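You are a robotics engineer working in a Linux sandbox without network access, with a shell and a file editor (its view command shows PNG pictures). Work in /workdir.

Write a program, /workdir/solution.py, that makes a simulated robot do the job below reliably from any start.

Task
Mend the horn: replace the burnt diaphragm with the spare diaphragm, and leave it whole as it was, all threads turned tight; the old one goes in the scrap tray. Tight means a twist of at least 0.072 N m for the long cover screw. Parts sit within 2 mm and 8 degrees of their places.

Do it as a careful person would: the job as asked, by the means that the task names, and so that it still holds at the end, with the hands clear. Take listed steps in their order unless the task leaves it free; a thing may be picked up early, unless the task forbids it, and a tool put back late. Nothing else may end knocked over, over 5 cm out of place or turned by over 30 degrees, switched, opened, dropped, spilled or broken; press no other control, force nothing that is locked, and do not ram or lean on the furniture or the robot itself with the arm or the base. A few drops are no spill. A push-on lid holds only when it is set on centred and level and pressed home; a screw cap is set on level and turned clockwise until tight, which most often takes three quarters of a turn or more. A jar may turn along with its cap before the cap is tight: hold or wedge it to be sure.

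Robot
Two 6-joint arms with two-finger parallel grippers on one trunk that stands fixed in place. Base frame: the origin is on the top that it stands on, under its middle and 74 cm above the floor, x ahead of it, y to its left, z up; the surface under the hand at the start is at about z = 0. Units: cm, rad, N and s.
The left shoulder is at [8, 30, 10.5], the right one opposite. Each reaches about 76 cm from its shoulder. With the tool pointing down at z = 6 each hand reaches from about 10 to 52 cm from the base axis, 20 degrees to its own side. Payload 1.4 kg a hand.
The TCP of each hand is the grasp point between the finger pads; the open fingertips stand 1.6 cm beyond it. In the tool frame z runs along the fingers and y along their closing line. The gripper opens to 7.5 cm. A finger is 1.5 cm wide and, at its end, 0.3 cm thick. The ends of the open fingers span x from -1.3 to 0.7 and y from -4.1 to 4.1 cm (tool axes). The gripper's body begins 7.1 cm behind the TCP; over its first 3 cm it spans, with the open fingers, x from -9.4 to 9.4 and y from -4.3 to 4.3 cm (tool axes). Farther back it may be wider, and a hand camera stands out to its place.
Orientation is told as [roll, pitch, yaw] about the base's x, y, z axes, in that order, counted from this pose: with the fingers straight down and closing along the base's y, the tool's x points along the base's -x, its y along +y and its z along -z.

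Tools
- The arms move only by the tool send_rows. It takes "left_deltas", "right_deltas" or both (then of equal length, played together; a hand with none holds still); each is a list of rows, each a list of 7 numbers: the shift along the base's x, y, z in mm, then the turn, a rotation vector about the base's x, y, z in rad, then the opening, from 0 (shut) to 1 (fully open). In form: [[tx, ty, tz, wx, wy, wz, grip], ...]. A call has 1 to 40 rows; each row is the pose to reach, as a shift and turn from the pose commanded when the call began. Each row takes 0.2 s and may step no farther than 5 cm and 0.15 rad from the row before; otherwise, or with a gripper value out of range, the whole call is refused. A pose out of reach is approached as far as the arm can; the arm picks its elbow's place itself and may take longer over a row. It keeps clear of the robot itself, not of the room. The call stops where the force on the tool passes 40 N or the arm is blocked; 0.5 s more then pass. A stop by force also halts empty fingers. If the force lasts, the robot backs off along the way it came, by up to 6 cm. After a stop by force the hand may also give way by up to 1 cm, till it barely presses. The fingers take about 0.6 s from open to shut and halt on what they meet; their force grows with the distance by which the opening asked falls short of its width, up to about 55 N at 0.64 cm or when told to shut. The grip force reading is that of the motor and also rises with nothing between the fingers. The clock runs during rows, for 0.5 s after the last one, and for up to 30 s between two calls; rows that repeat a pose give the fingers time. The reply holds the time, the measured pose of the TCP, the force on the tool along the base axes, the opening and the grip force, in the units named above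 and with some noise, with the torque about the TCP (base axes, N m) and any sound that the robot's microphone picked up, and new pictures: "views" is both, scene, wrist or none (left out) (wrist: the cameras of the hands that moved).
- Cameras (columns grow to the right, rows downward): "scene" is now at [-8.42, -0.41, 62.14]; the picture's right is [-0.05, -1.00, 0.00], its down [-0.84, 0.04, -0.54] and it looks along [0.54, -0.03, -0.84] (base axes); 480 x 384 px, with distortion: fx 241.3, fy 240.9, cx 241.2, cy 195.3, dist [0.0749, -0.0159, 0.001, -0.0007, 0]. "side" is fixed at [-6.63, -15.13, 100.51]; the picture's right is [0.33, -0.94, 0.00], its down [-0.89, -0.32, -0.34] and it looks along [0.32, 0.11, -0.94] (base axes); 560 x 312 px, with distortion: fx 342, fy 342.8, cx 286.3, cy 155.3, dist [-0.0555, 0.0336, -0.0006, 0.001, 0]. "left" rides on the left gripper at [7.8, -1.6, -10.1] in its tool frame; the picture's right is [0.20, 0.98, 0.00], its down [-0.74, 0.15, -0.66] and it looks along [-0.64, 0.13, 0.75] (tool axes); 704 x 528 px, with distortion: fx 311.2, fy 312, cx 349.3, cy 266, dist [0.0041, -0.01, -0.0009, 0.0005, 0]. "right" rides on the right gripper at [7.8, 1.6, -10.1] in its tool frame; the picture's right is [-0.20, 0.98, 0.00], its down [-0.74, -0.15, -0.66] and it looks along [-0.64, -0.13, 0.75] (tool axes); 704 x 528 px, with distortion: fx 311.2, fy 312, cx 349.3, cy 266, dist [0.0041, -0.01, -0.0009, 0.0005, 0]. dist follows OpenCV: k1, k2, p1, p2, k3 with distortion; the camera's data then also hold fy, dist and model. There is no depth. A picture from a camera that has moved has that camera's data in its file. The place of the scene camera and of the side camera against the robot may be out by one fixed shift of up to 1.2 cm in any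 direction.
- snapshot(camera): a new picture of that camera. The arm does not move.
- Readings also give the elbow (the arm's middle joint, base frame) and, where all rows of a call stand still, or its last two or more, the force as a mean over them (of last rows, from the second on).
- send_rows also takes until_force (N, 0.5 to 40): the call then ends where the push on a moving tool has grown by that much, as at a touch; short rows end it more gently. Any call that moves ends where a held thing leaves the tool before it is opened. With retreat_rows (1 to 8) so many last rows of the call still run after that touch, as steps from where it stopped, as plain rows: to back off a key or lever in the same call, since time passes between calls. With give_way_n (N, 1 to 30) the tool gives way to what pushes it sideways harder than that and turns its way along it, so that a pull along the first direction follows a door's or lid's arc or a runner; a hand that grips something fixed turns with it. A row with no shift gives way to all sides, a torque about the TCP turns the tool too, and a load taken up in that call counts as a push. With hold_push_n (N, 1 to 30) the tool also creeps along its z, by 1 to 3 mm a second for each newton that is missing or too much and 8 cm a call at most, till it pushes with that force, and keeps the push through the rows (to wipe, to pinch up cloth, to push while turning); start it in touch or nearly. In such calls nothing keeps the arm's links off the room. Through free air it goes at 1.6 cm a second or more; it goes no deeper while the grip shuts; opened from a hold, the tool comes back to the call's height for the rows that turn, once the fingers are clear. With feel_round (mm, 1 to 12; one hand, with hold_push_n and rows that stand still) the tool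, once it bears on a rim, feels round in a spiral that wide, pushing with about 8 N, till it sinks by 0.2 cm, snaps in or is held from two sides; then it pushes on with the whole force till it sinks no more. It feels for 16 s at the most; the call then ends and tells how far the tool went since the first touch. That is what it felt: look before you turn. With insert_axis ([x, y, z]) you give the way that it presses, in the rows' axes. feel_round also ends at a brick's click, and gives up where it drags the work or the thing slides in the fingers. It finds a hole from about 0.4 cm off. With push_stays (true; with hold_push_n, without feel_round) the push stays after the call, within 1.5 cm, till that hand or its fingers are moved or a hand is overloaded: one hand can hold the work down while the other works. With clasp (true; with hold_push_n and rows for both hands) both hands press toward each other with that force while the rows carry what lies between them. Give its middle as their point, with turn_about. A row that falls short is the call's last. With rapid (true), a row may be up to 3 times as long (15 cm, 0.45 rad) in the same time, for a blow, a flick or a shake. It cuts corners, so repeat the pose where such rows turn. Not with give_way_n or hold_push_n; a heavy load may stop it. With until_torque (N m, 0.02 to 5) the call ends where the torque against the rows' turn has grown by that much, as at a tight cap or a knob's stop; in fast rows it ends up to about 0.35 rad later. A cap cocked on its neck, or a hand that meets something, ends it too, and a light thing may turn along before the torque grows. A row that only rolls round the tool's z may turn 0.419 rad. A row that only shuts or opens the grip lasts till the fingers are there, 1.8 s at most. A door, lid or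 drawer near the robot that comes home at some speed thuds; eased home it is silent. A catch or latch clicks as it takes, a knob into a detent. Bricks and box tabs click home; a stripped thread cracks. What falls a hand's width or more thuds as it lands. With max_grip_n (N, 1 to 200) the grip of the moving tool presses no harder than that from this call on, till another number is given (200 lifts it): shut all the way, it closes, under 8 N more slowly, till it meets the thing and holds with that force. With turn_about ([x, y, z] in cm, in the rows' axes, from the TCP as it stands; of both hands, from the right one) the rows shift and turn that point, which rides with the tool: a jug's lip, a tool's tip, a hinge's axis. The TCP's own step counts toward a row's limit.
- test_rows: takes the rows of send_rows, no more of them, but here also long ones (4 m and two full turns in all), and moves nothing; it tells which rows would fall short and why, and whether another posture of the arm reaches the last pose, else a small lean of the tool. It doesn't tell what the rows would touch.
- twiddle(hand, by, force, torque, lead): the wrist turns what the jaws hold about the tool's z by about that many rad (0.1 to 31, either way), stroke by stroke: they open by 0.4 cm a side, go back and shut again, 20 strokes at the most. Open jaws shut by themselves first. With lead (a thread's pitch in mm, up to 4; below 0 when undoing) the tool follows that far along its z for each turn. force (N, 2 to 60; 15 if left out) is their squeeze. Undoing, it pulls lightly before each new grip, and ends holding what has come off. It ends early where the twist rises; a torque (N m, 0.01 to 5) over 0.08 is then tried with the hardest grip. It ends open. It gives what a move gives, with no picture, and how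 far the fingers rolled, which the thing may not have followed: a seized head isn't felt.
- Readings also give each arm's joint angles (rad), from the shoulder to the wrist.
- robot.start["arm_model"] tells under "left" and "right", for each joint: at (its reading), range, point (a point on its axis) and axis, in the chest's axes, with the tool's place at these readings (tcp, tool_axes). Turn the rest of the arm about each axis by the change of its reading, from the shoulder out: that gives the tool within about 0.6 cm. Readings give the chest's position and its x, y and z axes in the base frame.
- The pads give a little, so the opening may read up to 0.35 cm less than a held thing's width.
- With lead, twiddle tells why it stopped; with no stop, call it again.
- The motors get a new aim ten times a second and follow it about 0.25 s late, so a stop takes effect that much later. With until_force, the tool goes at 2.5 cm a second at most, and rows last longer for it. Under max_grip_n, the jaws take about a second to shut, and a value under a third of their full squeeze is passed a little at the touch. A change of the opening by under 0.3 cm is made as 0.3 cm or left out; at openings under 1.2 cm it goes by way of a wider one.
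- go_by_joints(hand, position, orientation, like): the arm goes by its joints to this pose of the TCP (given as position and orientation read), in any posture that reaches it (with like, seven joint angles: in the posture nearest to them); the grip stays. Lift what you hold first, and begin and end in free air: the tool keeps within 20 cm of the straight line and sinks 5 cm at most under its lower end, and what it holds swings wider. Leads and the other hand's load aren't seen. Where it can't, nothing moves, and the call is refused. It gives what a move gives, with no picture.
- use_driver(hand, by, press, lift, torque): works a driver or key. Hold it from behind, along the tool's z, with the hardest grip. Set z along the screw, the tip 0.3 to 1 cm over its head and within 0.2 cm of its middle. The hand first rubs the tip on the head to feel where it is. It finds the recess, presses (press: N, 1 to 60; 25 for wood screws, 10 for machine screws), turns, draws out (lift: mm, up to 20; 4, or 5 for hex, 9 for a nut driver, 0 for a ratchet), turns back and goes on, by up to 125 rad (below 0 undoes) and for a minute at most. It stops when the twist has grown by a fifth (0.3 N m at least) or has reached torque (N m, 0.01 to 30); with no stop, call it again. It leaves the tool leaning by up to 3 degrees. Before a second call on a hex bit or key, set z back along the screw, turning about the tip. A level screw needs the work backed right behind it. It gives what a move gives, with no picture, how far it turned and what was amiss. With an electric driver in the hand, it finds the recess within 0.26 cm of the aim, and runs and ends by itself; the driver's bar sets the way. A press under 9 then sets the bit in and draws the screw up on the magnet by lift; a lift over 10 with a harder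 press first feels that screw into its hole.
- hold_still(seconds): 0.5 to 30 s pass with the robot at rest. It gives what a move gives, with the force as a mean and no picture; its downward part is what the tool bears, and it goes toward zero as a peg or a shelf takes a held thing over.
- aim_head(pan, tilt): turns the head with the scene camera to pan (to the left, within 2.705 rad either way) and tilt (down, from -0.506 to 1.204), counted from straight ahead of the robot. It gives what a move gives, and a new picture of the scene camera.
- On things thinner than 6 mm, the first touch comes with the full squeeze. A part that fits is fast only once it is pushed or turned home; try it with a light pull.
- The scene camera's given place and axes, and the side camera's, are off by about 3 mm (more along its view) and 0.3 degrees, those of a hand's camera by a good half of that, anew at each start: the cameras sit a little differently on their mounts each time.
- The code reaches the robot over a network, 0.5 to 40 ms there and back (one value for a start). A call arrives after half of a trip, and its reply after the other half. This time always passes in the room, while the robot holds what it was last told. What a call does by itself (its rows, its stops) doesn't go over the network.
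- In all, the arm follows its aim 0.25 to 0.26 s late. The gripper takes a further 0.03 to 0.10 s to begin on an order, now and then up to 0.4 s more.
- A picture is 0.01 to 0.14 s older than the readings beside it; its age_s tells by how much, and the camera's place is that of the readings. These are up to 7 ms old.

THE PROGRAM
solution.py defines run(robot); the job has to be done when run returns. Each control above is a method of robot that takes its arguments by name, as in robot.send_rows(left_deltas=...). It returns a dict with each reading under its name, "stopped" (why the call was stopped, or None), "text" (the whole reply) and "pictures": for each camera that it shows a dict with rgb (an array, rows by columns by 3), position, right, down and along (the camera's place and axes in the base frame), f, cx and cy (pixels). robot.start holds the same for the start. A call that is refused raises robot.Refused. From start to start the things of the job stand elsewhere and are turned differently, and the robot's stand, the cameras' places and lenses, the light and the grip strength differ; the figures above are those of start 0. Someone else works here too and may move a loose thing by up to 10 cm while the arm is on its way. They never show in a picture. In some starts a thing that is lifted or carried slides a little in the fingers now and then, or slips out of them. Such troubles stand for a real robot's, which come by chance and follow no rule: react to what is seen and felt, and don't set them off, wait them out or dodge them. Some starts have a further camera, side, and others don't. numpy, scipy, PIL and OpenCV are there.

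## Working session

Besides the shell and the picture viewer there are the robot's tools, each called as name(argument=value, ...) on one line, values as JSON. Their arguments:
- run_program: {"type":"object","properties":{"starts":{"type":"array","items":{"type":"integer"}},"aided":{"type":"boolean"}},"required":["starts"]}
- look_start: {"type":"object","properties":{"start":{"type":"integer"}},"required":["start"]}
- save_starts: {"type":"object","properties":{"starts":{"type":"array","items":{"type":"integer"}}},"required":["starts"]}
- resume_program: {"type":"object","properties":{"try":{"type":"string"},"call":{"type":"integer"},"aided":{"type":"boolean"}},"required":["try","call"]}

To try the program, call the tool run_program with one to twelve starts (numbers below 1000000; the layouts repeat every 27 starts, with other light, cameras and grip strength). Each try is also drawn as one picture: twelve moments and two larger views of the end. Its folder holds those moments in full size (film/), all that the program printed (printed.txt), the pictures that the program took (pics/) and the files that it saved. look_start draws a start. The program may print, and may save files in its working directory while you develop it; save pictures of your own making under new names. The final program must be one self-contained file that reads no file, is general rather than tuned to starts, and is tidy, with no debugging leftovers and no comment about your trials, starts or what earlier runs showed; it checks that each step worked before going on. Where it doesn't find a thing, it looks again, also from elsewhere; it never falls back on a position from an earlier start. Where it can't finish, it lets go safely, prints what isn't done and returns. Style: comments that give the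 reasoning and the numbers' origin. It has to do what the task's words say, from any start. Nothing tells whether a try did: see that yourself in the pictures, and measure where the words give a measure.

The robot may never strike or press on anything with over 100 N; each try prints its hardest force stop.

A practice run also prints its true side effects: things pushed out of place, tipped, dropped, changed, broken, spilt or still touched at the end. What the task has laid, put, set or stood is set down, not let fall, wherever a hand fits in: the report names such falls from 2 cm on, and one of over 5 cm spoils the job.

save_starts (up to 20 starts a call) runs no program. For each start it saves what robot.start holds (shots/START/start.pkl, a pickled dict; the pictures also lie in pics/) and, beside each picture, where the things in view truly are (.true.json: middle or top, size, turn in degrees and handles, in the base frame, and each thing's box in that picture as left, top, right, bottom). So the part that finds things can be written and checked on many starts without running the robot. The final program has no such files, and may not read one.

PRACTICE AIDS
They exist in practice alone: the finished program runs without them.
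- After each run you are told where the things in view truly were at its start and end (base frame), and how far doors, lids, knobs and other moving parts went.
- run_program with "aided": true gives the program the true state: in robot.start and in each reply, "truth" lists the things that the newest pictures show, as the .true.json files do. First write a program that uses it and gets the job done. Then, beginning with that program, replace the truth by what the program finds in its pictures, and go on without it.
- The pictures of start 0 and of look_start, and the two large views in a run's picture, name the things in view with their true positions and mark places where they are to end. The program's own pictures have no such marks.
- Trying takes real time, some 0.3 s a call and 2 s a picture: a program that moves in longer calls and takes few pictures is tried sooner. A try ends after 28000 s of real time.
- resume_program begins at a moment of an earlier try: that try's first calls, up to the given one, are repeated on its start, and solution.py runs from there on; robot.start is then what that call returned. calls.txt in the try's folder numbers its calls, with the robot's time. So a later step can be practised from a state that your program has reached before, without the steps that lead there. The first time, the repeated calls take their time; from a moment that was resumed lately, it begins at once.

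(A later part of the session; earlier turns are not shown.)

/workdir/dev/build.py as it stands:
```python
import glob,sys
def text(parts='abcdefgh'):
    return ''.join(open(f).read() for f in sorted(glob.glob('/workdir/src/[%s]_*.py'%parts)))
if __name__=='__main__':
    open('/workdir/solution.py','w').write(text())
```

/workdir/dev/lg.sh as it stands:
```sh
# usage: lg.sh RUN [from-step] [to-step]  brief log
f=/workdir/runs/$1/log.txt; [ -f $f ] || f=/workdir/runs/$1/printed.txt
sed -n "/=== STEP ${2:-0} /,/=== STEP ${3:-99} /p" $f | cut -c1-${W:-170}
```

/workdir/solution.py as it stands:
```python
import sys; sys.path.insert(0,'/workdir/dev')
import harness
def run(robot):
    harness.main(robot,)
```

run_program(starts=[381,382,383,384,385,386,387,388,389,390,391,392], aided=true)

```text
start 381: the program ran to its end; ended at 796 s after 511 calls; force stops 0; side effects: none; picture: runs/100_start381/film.png
truly, at the start (base frame, cm): spare diaphragm middle [44.2, -12.4, 0.8], turned 105.0 degrees; blue driver cover middle [33.2, -15.0, 9.8], turned -90.0 degrees; scrap top [33.8, 13.0, 0.4], turned -90.0 degrees; cross screwdriver middle [43.8, -44.3, 10.1], turned 4.0 degrees; way bar (green end pushed in: it drives in; red: o middle [35.4, -44.3, 10.8], slid to -0.5 (shut -0.5, open 0.5); electric cross screwdriver middle [35.5, -44.8, 15.9], turned 4.0 degrees; electric cross screwdriver shaft middle [35.4, -44.9, 5.5], turned to 0.1 degrees (shut 0.0, open 360.0); tool block middle [39.7, -44.6, 3.5], turned 4.0 degrees; speaker horn middle [32.8, -15.0, 4.2], turned -90.0 degrees; scrap tray middle [33.8, 13.0, 1.5], turned -90.0 degrees; pink packing pad middle [23.3, -33.0, 0.4], turned -90.0 degrees; leaflet middle [61.4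, -22.2, 13.3], turned -88.0 degrees; spirit bottle middle [18.3, -43.0, 4.1], turned -91.0 degrees; screw block middle [21.8, 1.0, 1.3], turned -90.0 degrees
truly, at the end (base frame, cm): spare diaphragm middle [32.6, -15.1, 8.6], turned -90.0 degrees; blue driver cover middle [33.0, -15.2, 9.8], turned -92.0 degrees; long cover screw middle [36.7, -15.2, 9.0], turned -63.0 degrees; long cover screw middle [30.6, -11.5, 9.0], turned -59.0 degrees; burnt diaphragm middle [34.1, 13.0, 1.2], turned -61.0 degrees; scrap top [33.9, 12.9, 0.4], turned -90.0 degrees; electric cross screwdriver middle [35.5, -45.2, 15.9], turned 4.0 degrees; way bar (green end pushed in: it drives in; red: o middle [35.5, -45.5, 10.8], slid to 0.5 (shut -0.5, open 0.5); pink packing pad middle [23.3, -33.0, 0.4], turned -90.0 degrees; spirit bottle middle [18.3, -43.0, 4.1], turned -91.0 degrees; cross screwdriver middle [43.8, -44.3, 10.1], turned 4.0 degrees; electric cross screwdriver shaft middle [35.5, -44.9, 5.5], turned to 8176.9 degrees (shut 0.0, open 360.0); speaker horn middle [32.6, -15.1, 4.2], turned -92.0 degrees; tool block middle [39.7, -44.6, 3.5], turned 4.0 degrees; scrap tray middle [33.9, 12.9, 1.5], turned -90.0 degrees; screw block middle [21.8, 1.0, 1.3], turned -90.0 degrees
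truly, parts that move: way bar (green end pushed in: it drives in; red: o slides from -5 (shut) to 5 (open) mm: -5 at the start, -5 to 5 on the way, 5 at the end; electric cross screwdriver shaft turns from 0 (shut) to 360 (open) degrees: 0.1 at the start, 0.1 to 14061.5 on the way, 8176.9 at the end
[end] 0.2
=== DONE call 511 t 796.1 real 1157
X 0 M 0 pick False 0 seat False 0 sink 6 run_driver 6 hunt 0

start 382: the program ran to its end; ended at 1185 s after 773 calls; force stops 0; side effects: none; picture: runs/100_start382/film.png
truly, at the start (base frame, cm): spare diaphragm middle [14.6, -21.0, 0.8], turned 101.0 degrees; blue driver cover middle [28.2, -15.0, 9.8], turned -90.0 degrees; long cover screw middle [31.9, -15.0, 9.0], turned -90.0 degrees; scrap top [28.8, 13.0, 0.4], turned -90.0 degrees; leaflet middle [51.2, -16.9, 13.3], turned -97.0 degrees; speaker horn middle [27.8, -15.0, 4.2], turned -90.0 degrees; scrap tray middle [28.8, 13.0, 1.5], turned -90.0 degrees; cross screwdriver middle [42.1, -45.2, 10.1], turned -4.0 degrees; electric cross screwdriver middle [33.9, -44.6, 15.9], turned -4.0 degrees; tool block middle [38.0, -44.9, 3.5], turned -4.0 degrees; pink packing pad middle [18.3, -33.0, 0.4], turned -90.0 degrees; spirit bottle middle [13.3, -43.0, 4.1], turned -91.0 degrees; screw block middle [16.8, 1.0, 1.3], turned -90.0 degrees
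truly, at the end (base frame, cm): spare diaphragm middle [27.8, -15.0, 8.6], turned -90.0 degrees; blue driver cover middle [28.2, -15.0, 9.8], turned -91.0 degrees; long cover screw middle [31.8, -15.1, 9.0], turned -85.0 degrees; long cover screw middle [25.7, -11.5, 9.0], turned -145.0 degrees; long cover screw middle [25.7, -18.6, 9.0], turned -77.0 degrees; burnt diaphragm middle [29.2, 12.8, 1.2], turned -65.0 degrees; scrap top [28.8, 13.0, 0.4], turned -90.0 degrees; electric cross screwdriver middle [34.0, -45.0, 15.9], turned -4.0 degrees; way bar (green end pushed in: it drives in; red: o middle [33.9, -45.4, 10.8], slid to 0.5 (shut -0.5, open 0.5); pink packing pad middle [18.3, -33.0, 0.4], turned -90.0 degrees; electric cross screwdriver shaft middle [33.8, -44.7, 5.5], turned to 8261.8 degrees (shut 0.0, open 360.0); cross screwdriver middle [42.1, -45.2, 10.1], turned -3.0 degrees; speaker horn middle [27.7, -15.0, 4.2], turned -90.0 degrees; spirit bottle middle [13.3, -43.0, 4.1], turned -91.0 degrees; tool block middle [38.0, -45.0, 3.5], turned -3.0 degrees; scrap tray middle [28.8, 13.0, 1.5], turned -90.0 degrees
truly, parts that move: way bar (green end pushed in: it drives in; red: o slides from -5 (shut) to 5 (open) mm: -5 at the start, -5 to 5 on the way, 5 at the end; electric cross screwdriver shaft turns from 0 (shut) to 360 (open) degrees: 0.1 at the start, 0.1 to 14156.4 on the way, 8261.8 at the end
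[end] -1.2
=== DONE call 773 t 1185.4 real 1522
X 3 M 0 pick False 1 seat False 0 sink 8 run_driver 6 hunt 1

start 383: the program ran to its end; ended at 788 s after 504 calls; force stops 0; side effects: none; picture: runs/100_start383/film.png
truly, at the start (base frame, cm): spare diaphragm middle [40.4, -26.7, 0.8], turned 146.0 degrees; blue driver cover middle [38.2, -10.0, 9.8], turned -90.0 degrees; scrap top [38.8, 18.0, 0.4], turned -90.0 degrees; cross screwdriver middle [41.0, -39.4, 10.1], turned 13.0 degrees; way bar (green end pushed in: it drives in; red: o middle [32.8, -40.7, 10.8], slid to -0.5 (shut -0.5, open 0.5); tool block middle [37.0, -40.3, 3.5], turned 13.0 degrees; electric cross screwdriver middle [32.9, -41.1, 15.9], turned 13.0 degrees; electric cross screwdriver shaft middle [32.9, -41.2, 5.5], turned to 0.1 degrees (shut 0.0, open 360.0); scrap tray middle [38.8, 18.0, 1.5], turned -90.0 degrees; pink packing pad middle [28.3, -28.0, 0.4], turned -90.0 degrees; spirit bottle middle [23.3, -38.0, 4.1], turned -91.0 degrees; speaker horn middle [37.8, -10.0, 4.2], turned -90.0 degrees; leaflet middle [63.5, -15.4, 13.3], turned -95.0 degrees; screw block middle [26.8, 6.0, 1.3], turned -90.0 degrees
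truly, at the end (base frame, cm): spare diaphragm middle [37.7, -10.0, 8.6], turned -90.0 degrees; blue driver cover middle [38.2, -10.1, 9.8], turned -90.0 degrees; long cover screw middle [41.8, -10.0, 9.0], turned 17.0 degrees; long cover screw middle [35.7, -6.5, 9.0], turned 162.0 degrees; long cover screw middle [35.7, -13.6, 9.0], turned 24.0 degrees; burnt diaphragm middle [38.9, 18.3, 1.2], turned -56.0 degrees; scrap top [38.8, 18.0, 0.4], turned -90.0 degrees; electric cross screwdriver middle [33.0, -41.5, 15.9], turned 13.0 degrees; way bar (green end pushed in: it drives in; red: o middle [33.0, -41.9, 10.8], slid to 0.5 (shut -0.5, open 0.5); cross screwdriver middle [41.0, -39.4, 10.1], turned 13.0 degrees; spirit bottle middle [23.3, -38.0, 4.1], turned -91.0 degrees; electric cross screwdriver shaft middle [32.8, -41.3, 5.5], turned to 8038.2 degrees (shut 0.0, open 360.0); pink packing pad middle [28.3, -28.0, 0.4], turned -90.0 degrees; tool block middle [37.0, -40.3, 3.5], turned 13.0 degrees; scrap tray middle [38.8, 18.0, 1.5], turned -90.0 degrees; speaker horn middle [37.7, -10.0, 4.2], turned -90.0 degrees
truly, parts that move: way bar (green end pushed in: it drives in; red: o slides from -5 (shut) to 5 (open) mm: -5 at the start, -5 to 5 on the way, 5 at the end; electric cross screwdriver shaft turns from 0 (shut) to 360 (open) degrees: 0.1 at the start, 0.1 to 13933.9 on the way, 8038.2 at the end
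[end] 0.1
=== DONE call 504 t 788.3 real 1180
X 2 M 0 pick False 0 seat False 0 sink 7 run_driver 6 hunt 0

start 384: the program ran to its end; ended at 945 s after 621 calls; force stops 0; side effects: none; picture: runs/100_start384/film.png
truly, at the start (base frame, cm): spare diaphragm middle [25.5, -8.3, 0.8], turned 79.0 degrees; blue driver cover middle [38.2, -10.0, 9.8], turned -90.0 degrees; long cover screw middle [41.9, -10.0, 9.0], turned -90.0 degrees; long cover screw middle [35.8, -13.6, 9.0], turned -90.0 degrees; scrap top [38.8, 18.0, 0.4], turned -90.0 degrees; speaker horn middle [37.8, -10.0, 4.2], turned -90.0 degrees; way bar (green end pushed in: it drives in; red: o middle [42.6, -36.1, 10.8], slid to -0.5 (shut -0.5, open 0.5); scrap tray middle [38.8, 18.0, 1.5], turned -90.0 degrees; electric cross screwdriver middle [42.8, -36.5, 15.9], turned 26.0 degrees; cross screwdriver middle [50.3, -33.0, 10.1], turned 26.0 degrees; electric cross screwdriver shaft middle [42.8, -36.6, 5.5], turned to 0.1 degrees (shut 0.0, open 360.0); pink packing pad middle [28.3, -28.0, 0.4], turned -90.0 degrees; tool block middle [46.6, -34.8, 3.5], turned 26.0 degrees; spirit bottle middle [23.3, -38.0, 4.1], turned -91.0 degrees; screw block middle [26.8, 6.0, 1.3], turned -90.0 degrees; leaflet middle [66.8, -1.6, 13.3], turned -91.0 degrees
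truly, at the end (base frame, cm): spare diaphragm middle [37.7, -10.0, 8.6], turned -90.0 degrees; blue driver cover middle [38.2, -10.0, 9.8], turned -91.0 degrees; long cover screw middle [41.8, -10.1, 9.0], turned -166.0 degrees; long cover screw middle [35.7, -6.5, 9.0], turned 100.0 degrees; burnt diaphragm middle [39.2, 18.0, 1.2], turned -57.0 degrees; scrap top [38.8, 18.0, 0.4], turned -90.0 degrees; electric cross screwdriver middle [43.1, -36.9, 15.9], turned 26.0 degrees; spirit bottle middle [23.3, -38.0, 4.1], turned -91.0 degrees; way bar (green end pushed in: it drives in; red: o middle [43.3, -37.3, 10.8], slid to 0.5 (shut -0.5, open 0.5); pink packing pad middle [28.3, -28.0, 0.4], turned -90.0 degrees; electric cross screwdriver shaft middle [43.1, -36.7, 5.5], turned to 8755.3 degrees (shut 0.0, open 360.0); cross screwdriver middle [50.8, -32.8, 10.1], turned 26.0 degrees; scrap tray middle [38.8, 18.0, 1.5], turned -90.0 degrees; tool block middle [46.9, -34.8, 3.5], turned 26.0 degrees; speaker horn middle [37.7, -10.0, 4.2], turned -91.0 degrees; screw block middle [26.8, 6.0, 1.3], turned -90.0 degrees
truly, parts that move: way bar (green end pushed in: it drives in; red: o slides from -5 (shut) to 5 (open) mm: -5 at the start, -5 to 5 on the way, 5 at the end; electric cross screwdriver shaft turns from 0 (shut) to 360 (open) degrees: 0.1 at the start, 0.1 to 14670 on the way, 8755.3 at the end
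[end] -1.2
=== DONE call 621 t 945.2 real 1380
X 0 M 0 pick False 0 seat False 0 sink 11 run_driver 6 hunt 0

start 385: the program ran to its end; ended at 746 s after 479 calls; force stops 0; side effects: none; picture: runs/100_start385/film.png
truly, at the start (base frame, cm): spare diaphragm middle [21.9, -14.8, 1.3], turned -164.0 degrees; blue driver cover middle [38.2, -10.0, 9.8], turned -90.0 degrees; scrap top [38.8, 18.0, 0.4], turned -90.0 degrees; electric cross screwdriver middle [44.3, -40.4, 15.9], turned 1.0 degrees; electric cross screwdriver shaft middle [44.2, -40.5, 5.5], turned to 0.1 degrees (shut 0.0, open 360.0); scrap tray middle [38.8, 18.0, 1.5], turned -90.0 degrees; tool block middle [48.5, -40.5, 3.5], turned 1.0 degrees; cross screwdriver middle [52.6, -40.4, 10.1], turned 1.0 degrees; spirit bottle middle [23.3, -38.0, 4.1], turned -91.0 degrees; speaker horn middle [37.8, -10.0, 4.2], turned -90.0 degrees; pink packing pad middle [19.3, -20.4, 0.4], turned -83.0 degrees; leaflet middle [62.8, -12.4, 13.3], turned -99.0 degrees; screw block middle [26.8, 6.0, 1.3], turned -90.0 degrees
truly, at the end (base frame, cm): spare diaphragm middle [37.7, -10.0, 8.6], turned -91.0 degrees; blue driver cover middle [38.1, -10.0, 9.8], turned -90.0 degrees; long cover screw middle [41.8, -10.1, 9.0], turned 84.0 degrees; long cover screw middle [35.7, -6.5, 9.0], turned 35.0 degrees; long cover screw middle [35.6, -13.6, 9.0], turned -98.0 degrees; burnt diaphragm middle [39.0, 18.0, 1.2], turned -58.0 degrees; scrap top [38.9, 18.0, 0.4], turned -90.0 degrees; spirit bottle middle [23.3, -38.0, 4.1], turned -91.0 degrees; electric cross screwdriver middle [44.4, -40.7, 15.9], turned 1.0 degrees; way bar (green end pushed in: it drives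 in; red: o middle [44.3, -41.1, 10.8], slid to 0.5 (shut -0.5, open 0.5); pink packing pad middle [19.4, -20.4, 0.4], turned -83.0 degrees; electric cross screwdriver shaft middle [44.2, -40.5, 5.5], turned to 7910.2 degrees (shut 0.0, open 360.0); scrap tray middle [38.9, 18.0, 1.5], turned -90.0 degrees; cross screwdriver middle [52.6, -40.4, 10.1], turned 1.0 degrees; speaker horn middle [37.7, -10.0, 4.2], turned -91.0 degrees; tool block middle [48.4, -40.5, 3.5], turned 1.0 degrees
truly, parts that move: electric cross screwdriver shaft turns from 0 (shut) to 360 (open) degrees: 0.1 at the start, 0.1 to 13796.1 on the way, 7910.2 at the end; way bar (green end pushed in: it drives in; red: o slides from -5 (shut) to 5 (open) mm: -5 at the start, -5 to 5 on the way, 5 at the end
[end] 0.7
=== DONE call 479 t 746.3 real 1104
X 0 M 0 pick False 0 seat False 0 sink 6 run_driver 6 hunt 0

start 386: the program ran to its end; ended at 904 s after 635 calls; force stops 0; side effects: none; picture: runs/100_start386/film.png
truly, at the start (base frame, cm): spare diaphragm middle [13.0, -17.1, 0.8], turned 150.0 degrees; blue driver cover middle [33.2, -10.0, 9.8], turned -90.0 degrees; long cover screw middle [36.9, -10.0, 9.0], turned -90.0 degrees; scrap top [33.8, 18.0, 0.4], turned -90.0 degrees; way bar (green end pushed in: it drives in; red: o middle [38.1, -37.8, 10.8], slid to -0.5 (shut -0.5, open 0.5); speaker horn middle [32.8, -10.0, 4.2], turned -90.0 degrees; scrap tray middle [33.8, 18.0, 1.5], turned -90.0 degrees; electric cross screwdriver middle [38.1, -38.2, 15.9], turned -3.0 degrees; electric cross screwdriver shaft middle [38.0, -38.3, 5.5], turned to 0.1 degrees (shut 0.0, open 360.0); cross screwdriver middle [46.3, -38.9, 10.1], turned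 -3.0 degrees; tool block middle [42.2, -38.6, 3.5], turned -3.0 degrees; pink packing pad middle [23.3, -28.0, 0.4], turned -90.0 degrees; leaflet middle [56.2, -8.6, 13.3], turned -96.0 degrees; spirit bottle middle [18.3, -38.0, 4.1], turned -91.0 degrees; screw block middle [21.8, 6.0, 1.3], turned -90.0 degrees
truly, at the end (base frame, cm): spare diaphragm middle [32.7, -10.1, 8.6], turned -91.0 degrees; blue driver cover middle [33.1, -10.0, 9.8], turned -90.0 degrees; long cover screw middle [36.8, -10.1, 9.0], turned -57.0 degrees; long cover screw middle [30.7, -6.5, 9.0], turned -44.0 degrees; long cover screw middle [30.6, -13.6, 9.0], turned -79.0 degrees; burnt diaphragm middle [34.2, 18.0, 1.2], turned -55.0 degrees; scrap top [34.0, 17.9, 0.4], turned -90.0 degrees; electric cross screwdriver middle [37.9, -38.6, 15.9], turned -3.0 degrees; way bar (green end pushed in: it drives in; red: o middle [37.9, -39.0, 10.8], slid to 0.5 (shut -0.5, open 0.5); spirit bottle middle [18.3, -38.0, 4.1], turned -91.0 degrees; pink packing pad middle [23.3, -28.0, 0.4], turned -90.0 degrees; electric cross screwdriver shaft middle [38.0, -38.4, 5.5], turned to 9085.4 degrees (shut 0.0, open 360.0); cross screwdriver middle [46.3, -38.9, 10.1], turned -3.0 degrees; scrap tray middle [34.0, 17.9, 1.5], turned -90.0 degrees; tool block middle [42.2, -38.6, 3.5], turned -3.0 degrees; speaker horn middle [32.7, -10.1, 4.2], turned -90.0 degrees
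truly, parts that move: way bar (green end pushed in: it drives in; red: o slides from -5 (shut) to 5 (open) mm: -5 at the start, -5 to 5 on the way, 5 at the end; electric cross screwdriver shaft turns from 0 (shut) to 360 (open) degrees: 0.1 at the start, 0.1 to 14987.1 on the way, 9085.4 at the end
[end] -0.6
=== DONE call 635 t 904.1 real 1325
X 3 M 0 pick False 1 seat False 0 sink 6 run_driver 6 hunt 0

start 387: the program ran to its end; ended at 819 s after 511 calls; force stops 0; side effects: none; picture: runs/100_start387/film.png
truly, at the start (base frame, cm): spare diaphragm middle [40.1, -13.5, 0.8], turned -74.0 degrees; blue driver cover middle [28.2, -10.0, 9.8], turned -90.0 degrees; scrap top [28.8, 18.0, 0.4], turned -90.0 degrees; cross screwdriver middle [32.8, -46.6, 10.1], turned -29.0 degrees; scrap tray middle [28.8, 18.0, 1.5], turned -90.0 degrees; tool block middle [29.2, -44.6, 3.5], turned -29.0 degrees; leaflet middle [57.0, -12.4, 13.3], turned -87.0 degrees; speaker horn middle [27.8, -10.0, 4.2], turned -90.0 degrees; pink packing pad middle [18.3, -28.0, 0.4], turned -90.0 degrees; spirit bottle middle [13.3, -38.0, 4.1], turned -91.0 degrees; screw block middle [16.8, 6.0, 1.3], turned -90.0 degrees
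truly, at the end (base frame, cm): spare diaphragm middle [27.7, -10.1, 8.6], turned -90.0 degrees; blue driver cover middle [28.1, -10.0, 9.8], turned -91.0 degrees; long cover screw middle [31.8, -10.1, 9.0], turned -100.0 degrees; long cover screw middle [25.7, -6.5, 9.0], turned -172.0 degrees; burnt diaphragm middle [29.3, 17.7, 1.2], turned -57.0 degrees; scrap top [28.9, 18.0, 0.4], turned -90.0 degrees; electric cross screwdriver middle [25.6, -42.8, 15.9], turned -28.0 degrees; way bar (green end pushed in: it drives in; red: o middle [25.3, -43.1, 10.8], slid to 0.5 (shut -0.5, open 0.5); cross screwdriver middle [32.8, -46.6, 10.1], turned -29.0 degrees; electric cross screwdriver shaft middle [25.5, -42.6, 5.5], turned to 7331.8 degrees (shut 0.0, open 360.0); spirit bottle middle [13.3, -38.0, 4.1], turned -91.0 degrees; pink packing pad middle [18.3, -28.0, 0.4], turned -90.0 degrees; tool block middle [29.2, -44.6, 3.5], turned -29.0 degrees; scrap tray middle [28.9, 18.0, 1.5], turned -90.0 degrees; speaker horn middle [27.7, -10.1, 4.2], turned -91.0 degrees; screw block middle [16.8, 6.0, 1.3], turned -90.0 degrees
truly, parts that move: way bar (green end pushed in: it drives in; red: o slides from -5 (shut) to 5 (open) mm: -5 at the start, -5 to 5 on the way, 5 at the end; electric cross screwdriver shaft turns from 0 (shut) to 360 (open) degrees: 0.1 at the start, 0.1 to 13238.5 on the way, 7331.8 at the end
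[end] -0.9
=== DONE call 511 t 818.6 real 1184
X 0 M 1 pick False 0 seat False 0 sink 6 run_driver 6 hunt 0

start 388: the program ran to its end; ended at 861 s after 554 calls; force stops 0; side effects: none; picture: runs/100_start388/film.png
truly, at the start (base frame, cm): spare diaphragm middle [47.8, -8.3, 0.8], turned 86.0 degrees; blue driver cover middle [33.2, -15.0, 9.8], turned -90.0 degrees; long cover screw middle [36.9, -15.0, 9.0], turned -90.0 degrees; scrap top [33.8, 13.0, 0.4], turned -90.0 degrees; speaker horn middle [32.8, -15.0, 4.2], turned -90.0 degrees; cross screwdriver middle [45.6, -37.6, 10.1], turned 15.0 degrees; way bar (green end pushed in: it drives in; red: o middle [37.5, -39.2, 10.8], slid to -0.5 (shut -0.5, open 0.5); electric cross screwdriver middle [37.6, -39.7, 15.9], turned 15.0 degrees; tool block middle [41.7, -38.7, 3.5], turned 15.0 degrees; electric cross screwdriver shaft middle [37.6, -39.8, 5.5], turned to 0.1 degrees (shut 0.0, open 360.0); scrap tray middle [33.8, 13.0, 1.5], turned -90.0 degrees; pink packing pad middle [23.3, -33.0, 0.4], turned -90.0 degrees; leaflet middle [63.2, -15.0, 13.3], turned -90.0 degrees; spirit bottle middle [18.3, -43.0, 4.1], turned -91.0 degrees; screw block middle [21.8, 1.0, 1.3], turned -90.0 degrees
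truly, at the end (base frame, cm): spare diaphragm middle [32.7, -15.0, 8.6], turned -91.0 degrees; blue driver cover middle [33.2, -15.1, 9.8], turned -90.0 degrees; long cover screw middle [36.8, -15.1, 9.0], turned -122.0 degrees; long cover screw middle [30.7, -11.5, 9.0], turned -91.0 degrees; burnt diaphragm middle [34.1, 12.8, 1.2], turned -62.0 degrees; scrap top [33.9, 12.9, 0.4], turned -90.0 degrees; electric cross screwdriver middle [37.8, -40.0, 15.9], turned 15.0 degrees; way bar (green end pushed in: it drives in; red: o middle [37.8, -40.4, 10.8], slid to 0.5 (shut -0.5, open 0.5); pink packing pad middle [23.3, -33.0, 0.4], turned -90.0 degrees; spirit bottle middle [18.3, -43.0, 4.1], turned -91.0 degrees; cross screwdriver middle [45.6, -37.6, 10.1], turned 15.0 degrees; electric cross screwdriver shaft middle [37.6, -39.8, 5.5], turned to 8728.5 degrees (shut 0.0, open 360.0); speaker horn middle [32.7, -15.1, 4.2], turned -91.0 degrees; tool block middle [41.7, -38.7, 3.5], turned 15.0 degrees; scrap tray middle [33.9, 12.9, 1.5], turned -90.0 degrees; screw block middle [21.8, 1.0, 1.3], turned -90.0 degrees
truly, parts that move: way bar (green end pushed in: it drives in; red: o slides from -5 (shut) to 5 (open) mm: -5 at the start, -5 to 5 on the way, 5 at the end; electric cross screwdriver shaft turns from 0 (shut) to 360 (open) degrees: 0.1 at the start, 0.1 to 15022.1 on the way, 8728.5 at the end
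[end] -0.7
=== DONE call 554 t 860.8 real 1262
X 2 M 0 pick False 1 seat False 0 sink 6 run_driver 6 hunt 0

start 389: the program ran to its end; ended at 831 s after 531 calls; force stops 0; side effects: none; picture: runs/100_start389/film.png
truly, at the start (base frame, cm): spare diaphragm middle [20.1, -10.7, 1.6], turned -167.0 degrees; blue driver cover middle [33.2, 5.0, 9.8], turned -90.0 degrees; scrap top [33.8, 33.0, 0.4], turned -90.0 degrees; scrap tray middle [33.8, 33.0, 1.5], turned -90.0 degrees; way bar (green end pushed in: it drives in; red: o middle [40.6, -23.9, 10.8], slid to -0.5 (shut -0.5, open 0.5); electric cross screwdriver middle [40.6, -24.3, 15.9], turned -12.0 degrees; electric cross screwdriver shaft middle [40.5, -24.4, 5.5], turned to 0.1 degrees (shut 0.0, open 360.0); spirit bottle middle [18.3, -23.0, 4.1], turned -91.0 degrees; tool block middle [44.6, -25.3, 3.5], turned -12.0 degrees; cross screwdriver middle [48.6, -26.2, 10.1], turned -12.0 degrees; screw block middle [21.8, 21.0, 1.3], turned -90.0 degrees; leaflet middle [57.8, 13.8, 13.3], turned -83.0 degrees; speaker horn middle [32.8, 5.0, 4.2], turned -90.0 degrees; pink packing pad middle [17.5, -12.4, 0.4], turned -121.0 degrees
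truly, at the end (base frame, cm): spare diaphragm middle [32.8, 5.0, 8.6], turned -88.0 degrees; blue driver cover middle [33.2, 5.0, 9.8], turned -89.0 degrees; long cover screw middle [36.9, 5.0, 9.0], turned -14.0 degrees; long cover screw middle [30.7, 8.5, 9.0], turned -17.0 degrees; long cover screw middle [30.7, 1.4, 9.0], turned -120.0 degrees; burnt diaphragm middle [33.9, 33.5, 1.2], turned -32.0 degrees; scrap top [33.8, 33.0, 0.4], turned -90.0 degrees; electric cross screwdriver middle [40.3, -24.4, 15.9], turned -12.0 degrees; way bar (green end pushed in: it drives in; red: o middle [40.2, -24.9, 10.9], slid to 0.5 (shut -0.5, open 0.5); spirit bottle middle [18.3, -23.0, 4.1], turned -91.0 degrees; screw block middle [21.8, 21.0, 1.3], turned -90.0 degrees; electric cross screwdriver shaft middle [40.4, -24.4, 5.5], turned to 8018.9 degrees (shut 0.0, open 360.0); scrap tray middle [33.8, 33.0, 1.5], turned -90.0 degrees; cross screwdriver middle [48.6, -26.2, 10.1], turned -12.0 degrees; tool block middle [44.6, -25.3, 3.5], turned -12.0 degrees; pink packing pad middle [17.4, -12.4, 0.4], turned -121.0 degrees
truly, parts that move: way bar (green end pushed in: it drives in; red: o slides from -5 (shut) to 5 (open) mm: -5 at the start, -5 to 5 on the way, 5 at the end; electric cross screwdriver shaft turns from 0 (shut) to 360 (open) degrees: 0.1 at the start, 0.1 to 13895.6 on the way, 8018.9 at the end
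[end] -1.7
=== DONE call 531 t 830.8 real 1188
X 0 M 0 pick False 0 seat False 0 sink 7 run_driver 6 hunt 0

start 390: the program ran to its end; ended at 839 s after 531 calls; force stops 0; side effects: none; picture: runs/100_start390/film.png
truly, at the start (base frame, cm): spare diaphragm middle [15.5, 0.4, 0.8], turned 167.0 degrees; blue driver cover middle [33.2, 5.0, 9.8], turned -90.0 degrees; scrap top [33.8, 33.0, 0.4], turned -90.0 degrees; way bar (green end pushed in: it drives in; red: o middle [37.8, -27.3, 10.8], slid to -0.5 (shut -0.5, open 0.5); electric cross screwdriver middle [37.8, -27.7, 15.9], turned -16.0 degrees; scrap tray middle [33.8, 33.0, 1.5], turned -90.0 degrees; tool block middle [41.6, -29.2, 3.5], turned -19.0 degrees; cross screwdriver middle [45.4, -30.5, 10.1], turned -19.0 degrees; spirit bottle middle [18.3, -23.0, 4.1], turned -91.0 degrees; screw block middle [21.8, 21.0, 1.3], turned -90.0 degrees; speaker horn middle [32.8, 5.0, 4.2], turned -90.0 degrees; pink packing pad middle [23.3, -13.0, 0.4], turned -90.0 degrees; leaflet middle [56.9, 3.8, 13.3], turned -105.0 degrees
truly, at the end (base frame, cm): spare diaphragm middle [32.8, 5.0, 8.6], turned -90.0 degrees; blue driver cover middle [33.2, 5.0, 9.8], turned -90.0 degrees; long cover screw middle [36.9, 5.0, 9.0], turned -15.0 degrees; long cover screw middle [30.7, 8.5, 9.0], turned 25.0 degrees; long cover screw middle [30.7, 1.4, 9.0], turned -148.0 degrees; burnt diaphragm middle [34.1, 33.3, 1.2], turned -30.0 degrees; scrap top [33.8, 33.0, 0.4], turned -90.0 degrees; electric cross screwdriver middle [37.6, -27.5, 15.9], turned -16.0 degrees; way bar (green end pushed in: it drives in; red: o middle [37.4, -28.1, 10.9], slid to 0.5 (shut -0.5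, open 0.5); spirit bottle middle [18.3, -23.0, 4.1], turned -91.0 degrees; electric cross screwdriver shaft middle [37.6, -27.7, 5.5], turned to 8471.7 degrees (shut 0.0, open 360.0); cross screwdriver middle [45.5, -30.5, 10.1], turned -19.0 degrees; screw block middle [21.8, 21.0, 1.3], turned -90.0 degrees; scrap tray middle [33.8, 33.0, 1.5], turned -90.0 degrees; tool block middle [41.6, -29.2, 3.5], turned -19.0 degrees; pink packing pad middle [23.3, -13.0, 0.4], turned -90.0 degrees
truly, parts that move: way bar (green end pushed in: it drives in; red: o slides from -5 (shut) to 5 (open) mm: -5 at the start, -5 to 5 on the way, 5 at the end; electric cross screwdriver shaft turns from 0 (shut) to 360 (open) degrees: 0.1 at the start, 0.1 to 14311.1 on the way, 8471.7 at the end
[end] -0.2
[turn] driver [ 1. -0. -0. -1.  1.  3.] ERR [-14.2  -3.5  -0.1] mm tilt [-0.4  0.4]
=== DONE call 531 t 838.6 real 1246
X 0 M 0 pick False 0 seat False 0 sink 6 run_driver 6 hunt 0

start 391: the program ran to its end; ended at 864 s after 530 calls; force stops 0; side effects: none; picture: runs/100_start391/film.png
truly, at the start (base frame, cm): spare diaphragm middle [44.2, 11.7, 0.8], turned -68.0 degrees; blue driver cover middle [33.2, 5.0, 9.8], turned -90.0 degrees; scrap top [33.8, 33.0, 0.4], turned -90.0 degrees; scrap tray middle [33.8, 33.0, 1.5], turned -90.0 degrees; way bar (green end pushed in: it drives in; red: o middle [37.5, -20.2, 10.8], slid to -0.5 (shut -0.5, open 0.5); electric cross screwdriver middle [37.3, -20.7, 15.9], turned -31.0 degrees; cross screwdriver middle [44.4, -25.0, 10.1], turned -31.0 degrees; electric cross screwdriver shaft middle [37.2, -20.7, 5.5], turned to 0.1 degrees (shut 0.0, open 360.0); spirit bottle middle [18.3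, -23.0, 4.1], turned -91.0 degrees; tool block middle [40.8, -22.9, 3.5], turned -31.0 degrees; screw block middle [21.8, 21.0, 1.3], turned -90.0 degrees; speaker horn middle [32.8, 5.0, 4.2], turned -90.0 degrees; pink packing pad middle [23.3, -13.0, 0.4], turned -90.0 degrees; leaflet middle [60.5, 7.9, 13.3], turned -91.0 degrees
truly, at the end (base frame, cm): spare diaphragm middle [32.8, 5.0, 8.6], turned -91.0 degrees; blue driver cover middle [33.2, 5.0, 9.8], turned -89.0 degrees; long cover screw middle [36.9, 5.0, 9.0], turned -169.0 degrees; long cover screw middle [30.7, 8.5, 9.0], turned -6.0 degrees; long cover screw middle [30.7, 1.4, 9.0], turned 78.0 degrees; burnt diaphragm middle [33.1, 33.6, 1.2], turned -30.0 degrees; scrap top [33.8, 33.0, 0.4], turned -90.0 degrees; electric cross screwdriver middle [37.4, -20.5, 15.9], turned -31.0 degrees; way bar (green end pushed in: it drives in; red: o middle [37.1, -21.0, 10.9], slid to 0.5 (shut -0.5, open 0.5); spirit bottle middle [18.3, -23.0, 4.1], turned -91.0 degrees; cross screwdriver middle [44.4, -25.0, 10.1], turned -31.0 degrees; electric cross screwdriver shaft middle [37.2, -20.7, 5.5], turned to 8810.9 degrees (shut 0.0, open 360.0); screw block middle [21.8, 21.0, 1.3], turned -90.0 degrees; scrap tray middle [33.8, 33.0, 1.5], turned -90.0 degrees; tool block middle [40.8, -22.9, 3.5], turned -31.0 degrees; pink packing pad middle [23.3, -13.0, 0.4], turned -90.0 degrees
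truly, parts that move: way bar (green end pushed in: it drives in; red: o slides from -5 (shut) to 5 (open) mm: -5 at the start, -5 to 5 on the way, 5 at the end; electric cross screwdriver shaft turns from 0 (shut) to 360 (open) degrees: 0.1 at the start, 0.1 to 14662.3 on the way, 8810.9 at the end
[end] -0.3
=== DONE call 530 t 863.7 real 1321
X 3 M 0 pick False 1 seat False 0 sink 6 run_driver 6 hunt 0

start 392: the program ran to its end; ended at 802 s after 503 calls; force stops 0; side effects: none; picture: runs/100_start392/film.png
truly, at the start (base frame, cm): spare diaphragm middle [34.8, -19.6, 0.8], turned 153.0 degrees; blue driver cover middle [33.2, -5.0, 9.8], turned -90.0 degrees; scrap top [33.8, 23.0, 0.4], turned -90.0 degrees; scrap tray middle [33.8, 23.0, 1.5], turned -90.0 degrees; way bar (green end pushed in: it drives in; red: o middle [38.9, -36.6, 10.8], slid to -0.5 (shut -0.5, open 0.5); electric cross screwdriver middle [38.7, -37.1, 15.9], turned -24.0 degrees; electric cross screwdriver shaft middle [38.6, -37.1, 5.5], turned to 0.1 degrees (shut 0.0, open 360.0); tool block middle [42.4, -38.9, 3.5], turned -24.0 degrees; pink packing pad middle [23.3, -23.0, 0.4], turned -90.0 degrees; cross screwdriver middle [46.2, -40.6, 10.1], turned -24.0 degrees; speaker horn middle [32.8, -5.0, 4.2], turned -90.0 degrees; spirit bottle middle [18.3, -33.0, 4.1], turned -91.0 degrees; screw block middle [21.8, 11.0, 1.3], turned -90.0 degrees; leaflet middle [58.5, -2.3, 13.3], turned -92.0 degrees
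truly, at the end (base frame, cm): spare diaphragm middle [32.7, -5.0, 8.6], turned -90.0 degrees; blue driver cover middle [33.2, -5.0, 9.8], turned -91.0 degrees; long cover screw middle [36.8, -5.1, 9.0], turned 64.0 degrees; long cover screw middle [30.7, -1.5, 9.0], turned -154.0 degrees; burnt diaphragm middle [33.9, 23.3, 1.2], turned -50.0 degrees; scrap top [33.9, 23.0, 0.4], turned -90.0 degrees; electric cross screwdriver middle [38.7, -37.3, 15.9], turned -24.0 degrees; way bar (green end pushed in: it drives in; red: o middle [38.4, -37.7, 10.8], slid to 0.5 (shut -0.5, open 0.5); spirit bottle middle [18.3, -33.0, 4.1], turned -91.0 degrees; electric cross screwdriver shaft middle [38.6, -37.2, 5.5], turned to 8160.4 degrees (shut 0.0, open 360.0); pink packing pad middle [23.3, -23.0, 0.4], turned -90.0 degrees; scrap tray middle [33.9, 23.0, 1.5], turned -90.0 degrees; cross screwdriver middle [46.2, -40.6, 10.1], turned -24.0 degrees; tool block middle [42.4, -38.9, 3.5], turned -24.0 degrees; screw block middle [21.8, 11.0, 1.3], turned -90.0 degrees; speaker horn middle [32.7, -5.0, 4.2], turned -90.0 degrees
truly, parts that move: way bar (green end pushed in: it drives in; red: o slides from -5 (shut) to 5 (open) mm: -5 at the start, -5 to 5 on the way, 5 at the end; electric cross screwdriver shaft turns from 0 (shut) to 360 (open) degrees: 0.1 at the start, 0.1 to 14057.7 on the way, 8160.4 at the end
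[end] -1.0
=== DONE call 503 t 802.2 real 1214
X 0 M 0 pick False 0 seat False 0 sink 6 run_driver 6 hunt 0
```

```bash
cd /workdir && cp solution_100.py solution.py; grep -E "aim_driver\(|on_screw\(., 0.25" runs/100_start384/log.txt | cut -c1-75 | paste - - ; grep -E "^=== STEP|^ ?> (hunt|inspect|park_part)|waiting_place|< pick False|^ *X" runs/100_start382/log.txt | sed -n '/STEP 1 /,/STEP 2 /p' | cut -c1-110 | head -40; grep "^=== STEP" runs/100_start382/log.txt | awk '{print $3, $(NF-4)}' | tr '\n' ';'
```

```text
 > aim_driver(2, 11.45, [0. 0.]) #73 t164	 = on_screw(2, 0.25, 10.45, 10.95) False [-0.06 -0.02 10.75]
 > aim_driver(2, 11.45, [0.04 0.01]) #95 t193	 = on_screw(2, 0.25, 10.45, 11.35) True [-0.1  -0.1  10.57]
 > aim_driver(0, 11.45, [0. 0.]) #125 t228	 = on_screw(0, 0.25, 10.45, 10.95) True [ 0.01 -0.05 10.57]
 > aim_driver(1, 11.45, [0. 0.]) #156 t266	 = on_screw(1, 0.25, 10.45, 10.95) True [ 0.01 -0.18 10.56]
 > aim_driver(2, 11.45, [0. 0.]) #424 t683	 = on_screw(2, 0.25, 10.85, 11.35) False [ 0.21  0.44 10.41]
 > aim_driver(2, 11.45, [-0.13 -0.2 ]) #445 t711	 = on_screw(2, 0.25, 10.85, 11.35) False [ 0.4  -0.35 11.  ]
 > aim_driver(2, 11.45, [-0.2   0.09]) #470 t741	 = on_screw(2, 0.25, 10.85, 11.35) False [-0.24  0.19 10.9 ]
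 > aim_driver(2, 11.45, [ 0.03 -0.06]) #488 t764	 = on_screw(2, 0.25, 10.85, 11.35) True [-0.07 -0.09 10.87]
 > aim_driver(0, 11.45, [0. 0.]) #513 t795	 = on_screw(0, 0.25, 10.85, 11.35) True [ 0.01 -0.03 10.97]
 > aim_driver(1, 11.45, [0. 0.]) #548 t838	 = on_screw(1, 0.25, 10.85, 11.35) False [ 0.08 -0.27 11.  ]
 > aim_driver(1, 11.45, [-0.05  0.16]) #567 t864	 = on_screw(1, 0.25, 10.85, 11.35) True [-0.06 -0.12 11.01]
=== STEP 1 lay the spare diaphragm ready call 16 t 49.1 real 35
> inspect(spare diaphragm, right, left) #16 t49
> park_part(spare diaphragm) #19 t61
 = waiting_place(spare diaphragm, (right h2.36 t-0.40)) (right h2.36 t-0.40,[ 8.7  -7.91  0.  ]) 
> inspect(spare diaphragm, right, left) #49 t116
=== STEP 2 take the driver call 51 t 123.2 real 103
0 0;1 16;2 51;3 74;4 217;5 249;6 279;7 312;8 494;9 534;10 572;11 599;12 753;13 771;14 771;
```

```bash
cd /workdir && W=135 bash dev/lg.sh 100_start382 7 8 | grep -vE "^ *\.|\.grip\(|\.dip\(|\.settle\(" | head -44
```

```text
=== STEP 7 put in the spare diaphragm call 312 t 488.7 real 685
> inspect(spare diaphragm, left) #312 t489
 = search(view, spare diaphragm) True [ 7.78 -9.26  0.  ] yaw -103 ERR [-18.2  -5.6   0. ] mm yaw -0 tilt 0
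> install(spare diaphragm) #314 t494
 > park_part(spare diaphragm) #314 t494
> inspect(tool block, right) #325 t503
> inspect(spare diaphragm, right, left) #345 t533
 = search(view, spare diaphragm) True [ 8.05 -8.31  0.  ] yaw -104 ERR [-15.5   3.9  -0. ] mm yaw -1 tilt 0
> install(spare diaphragm) #347 t542
 > pick(spare diaphragm, left h-1.34 t0.60) #347 t542
  X  352 l spare diaphragm 0.00/0 step [ 0.1 -0.1  0.1  0.  -0.  -0. ] sd [3.8 4.6 3.1 0.8 1.  1.1] ERR [41.7 46.9  0.5] mm yaw 2 tilt 
 < pick False
< install False
> inspect(spare diaphragm, right, left) #356 t567
 = search(view, spare diaphragm) False 
 = search(view, spare diaphragm) True [31.15 34.6   0.  ] yaw 120 ERR [272.5 476.    0. ] mm yaw -134 tilt 0
 TURN again
 X  361 r spare diaphragm 0.48/60 step [-3.6 -4.9  2.9  8.  -0.1  2.3] sd [15.7 12.7  8.6  6.9  6.9  6.2] ERR [272.5 476.    0. ] mm ya
 X  361 r spare diaphragm 0.14/15 step [  9.6 -10.4  16.1   4.6   1.2  -0.6] sd [15.4 14.1 10.3  6.9  6.9  5.8] ERR [272.5 476.    0. ]
 > hunt(spare diaphragm) #361 t586
  > overview() #361 t586
  = search(view, spare diaphragm) True [  3.85 -13.     0.  ] yaw -100 ERR [-0.5  0.   0. ] mm yaw 6 tilt 0
 = search(view, spare diaphragm) True [  2.53 -12.55   0.  ] yaw -107 ERR [-13.7   4.5   0. ] mm yaw -1 tilt 0
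> install(spare diaphragm) #367 t607
 > park_part(spare diaphragm) #367 t607
  = waiting_place(spare diaphragm, (right h-1.83 t0.30)) (right h-1.83 t0.30,[ 8.7  -7.91  0.  ]) 
  > pick(spare diaphragm, right h-1.83 t0.30) #405 t617
  < pick True
  > set_down(right, [ 8.7  -7.91  0.  ]) #419 t646
  < set_down True
 < park_part True
< install False
> inspect(spare diaphragm, right, left) #432 t666
 = search(view, spare diaphragm) True [ 8.95 -7.95  0.  ] yaw -102 ERR [-12.5   3.5  -0. ] mm yaw -3 tilt 0
> inspect(screw block, left, right) #434 t669
> install(spare diaphragm) #437 t683
 > pick(spare diaphragm, left h-1.04 t0.60) #437 t683
 < pick True
 > seat(spare diaphragm) #453 t708
  > line_up(spare diaphragm) #453 t708
  < line_up True
  = sits(spare diaphragm) True [ 0.4  0.   0.2  0.9 -0.1  0.8]
 < seat True
< install True
```

```bash
cd /workdir && python dev/build.py && cmp solution.py solution_100.py && grep -nE "^import|^from|open\(|truth|pickle|print\(" solution.py; python -m pyflakes solution.py 2>&1 | head
```

```text
10:import collections
11:import contextlib
12:import itertools
14:import cv2
15:import numpy as np
16:from scipy.spatial.distance import cdist
1860:                print(f'{trouble}; looking for it')
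2353:            print(f'Stopped: {trouble}. Not done:', '; '.join(name for name, _ in steps[number:]))
python3.13: No module named pyflakes
```

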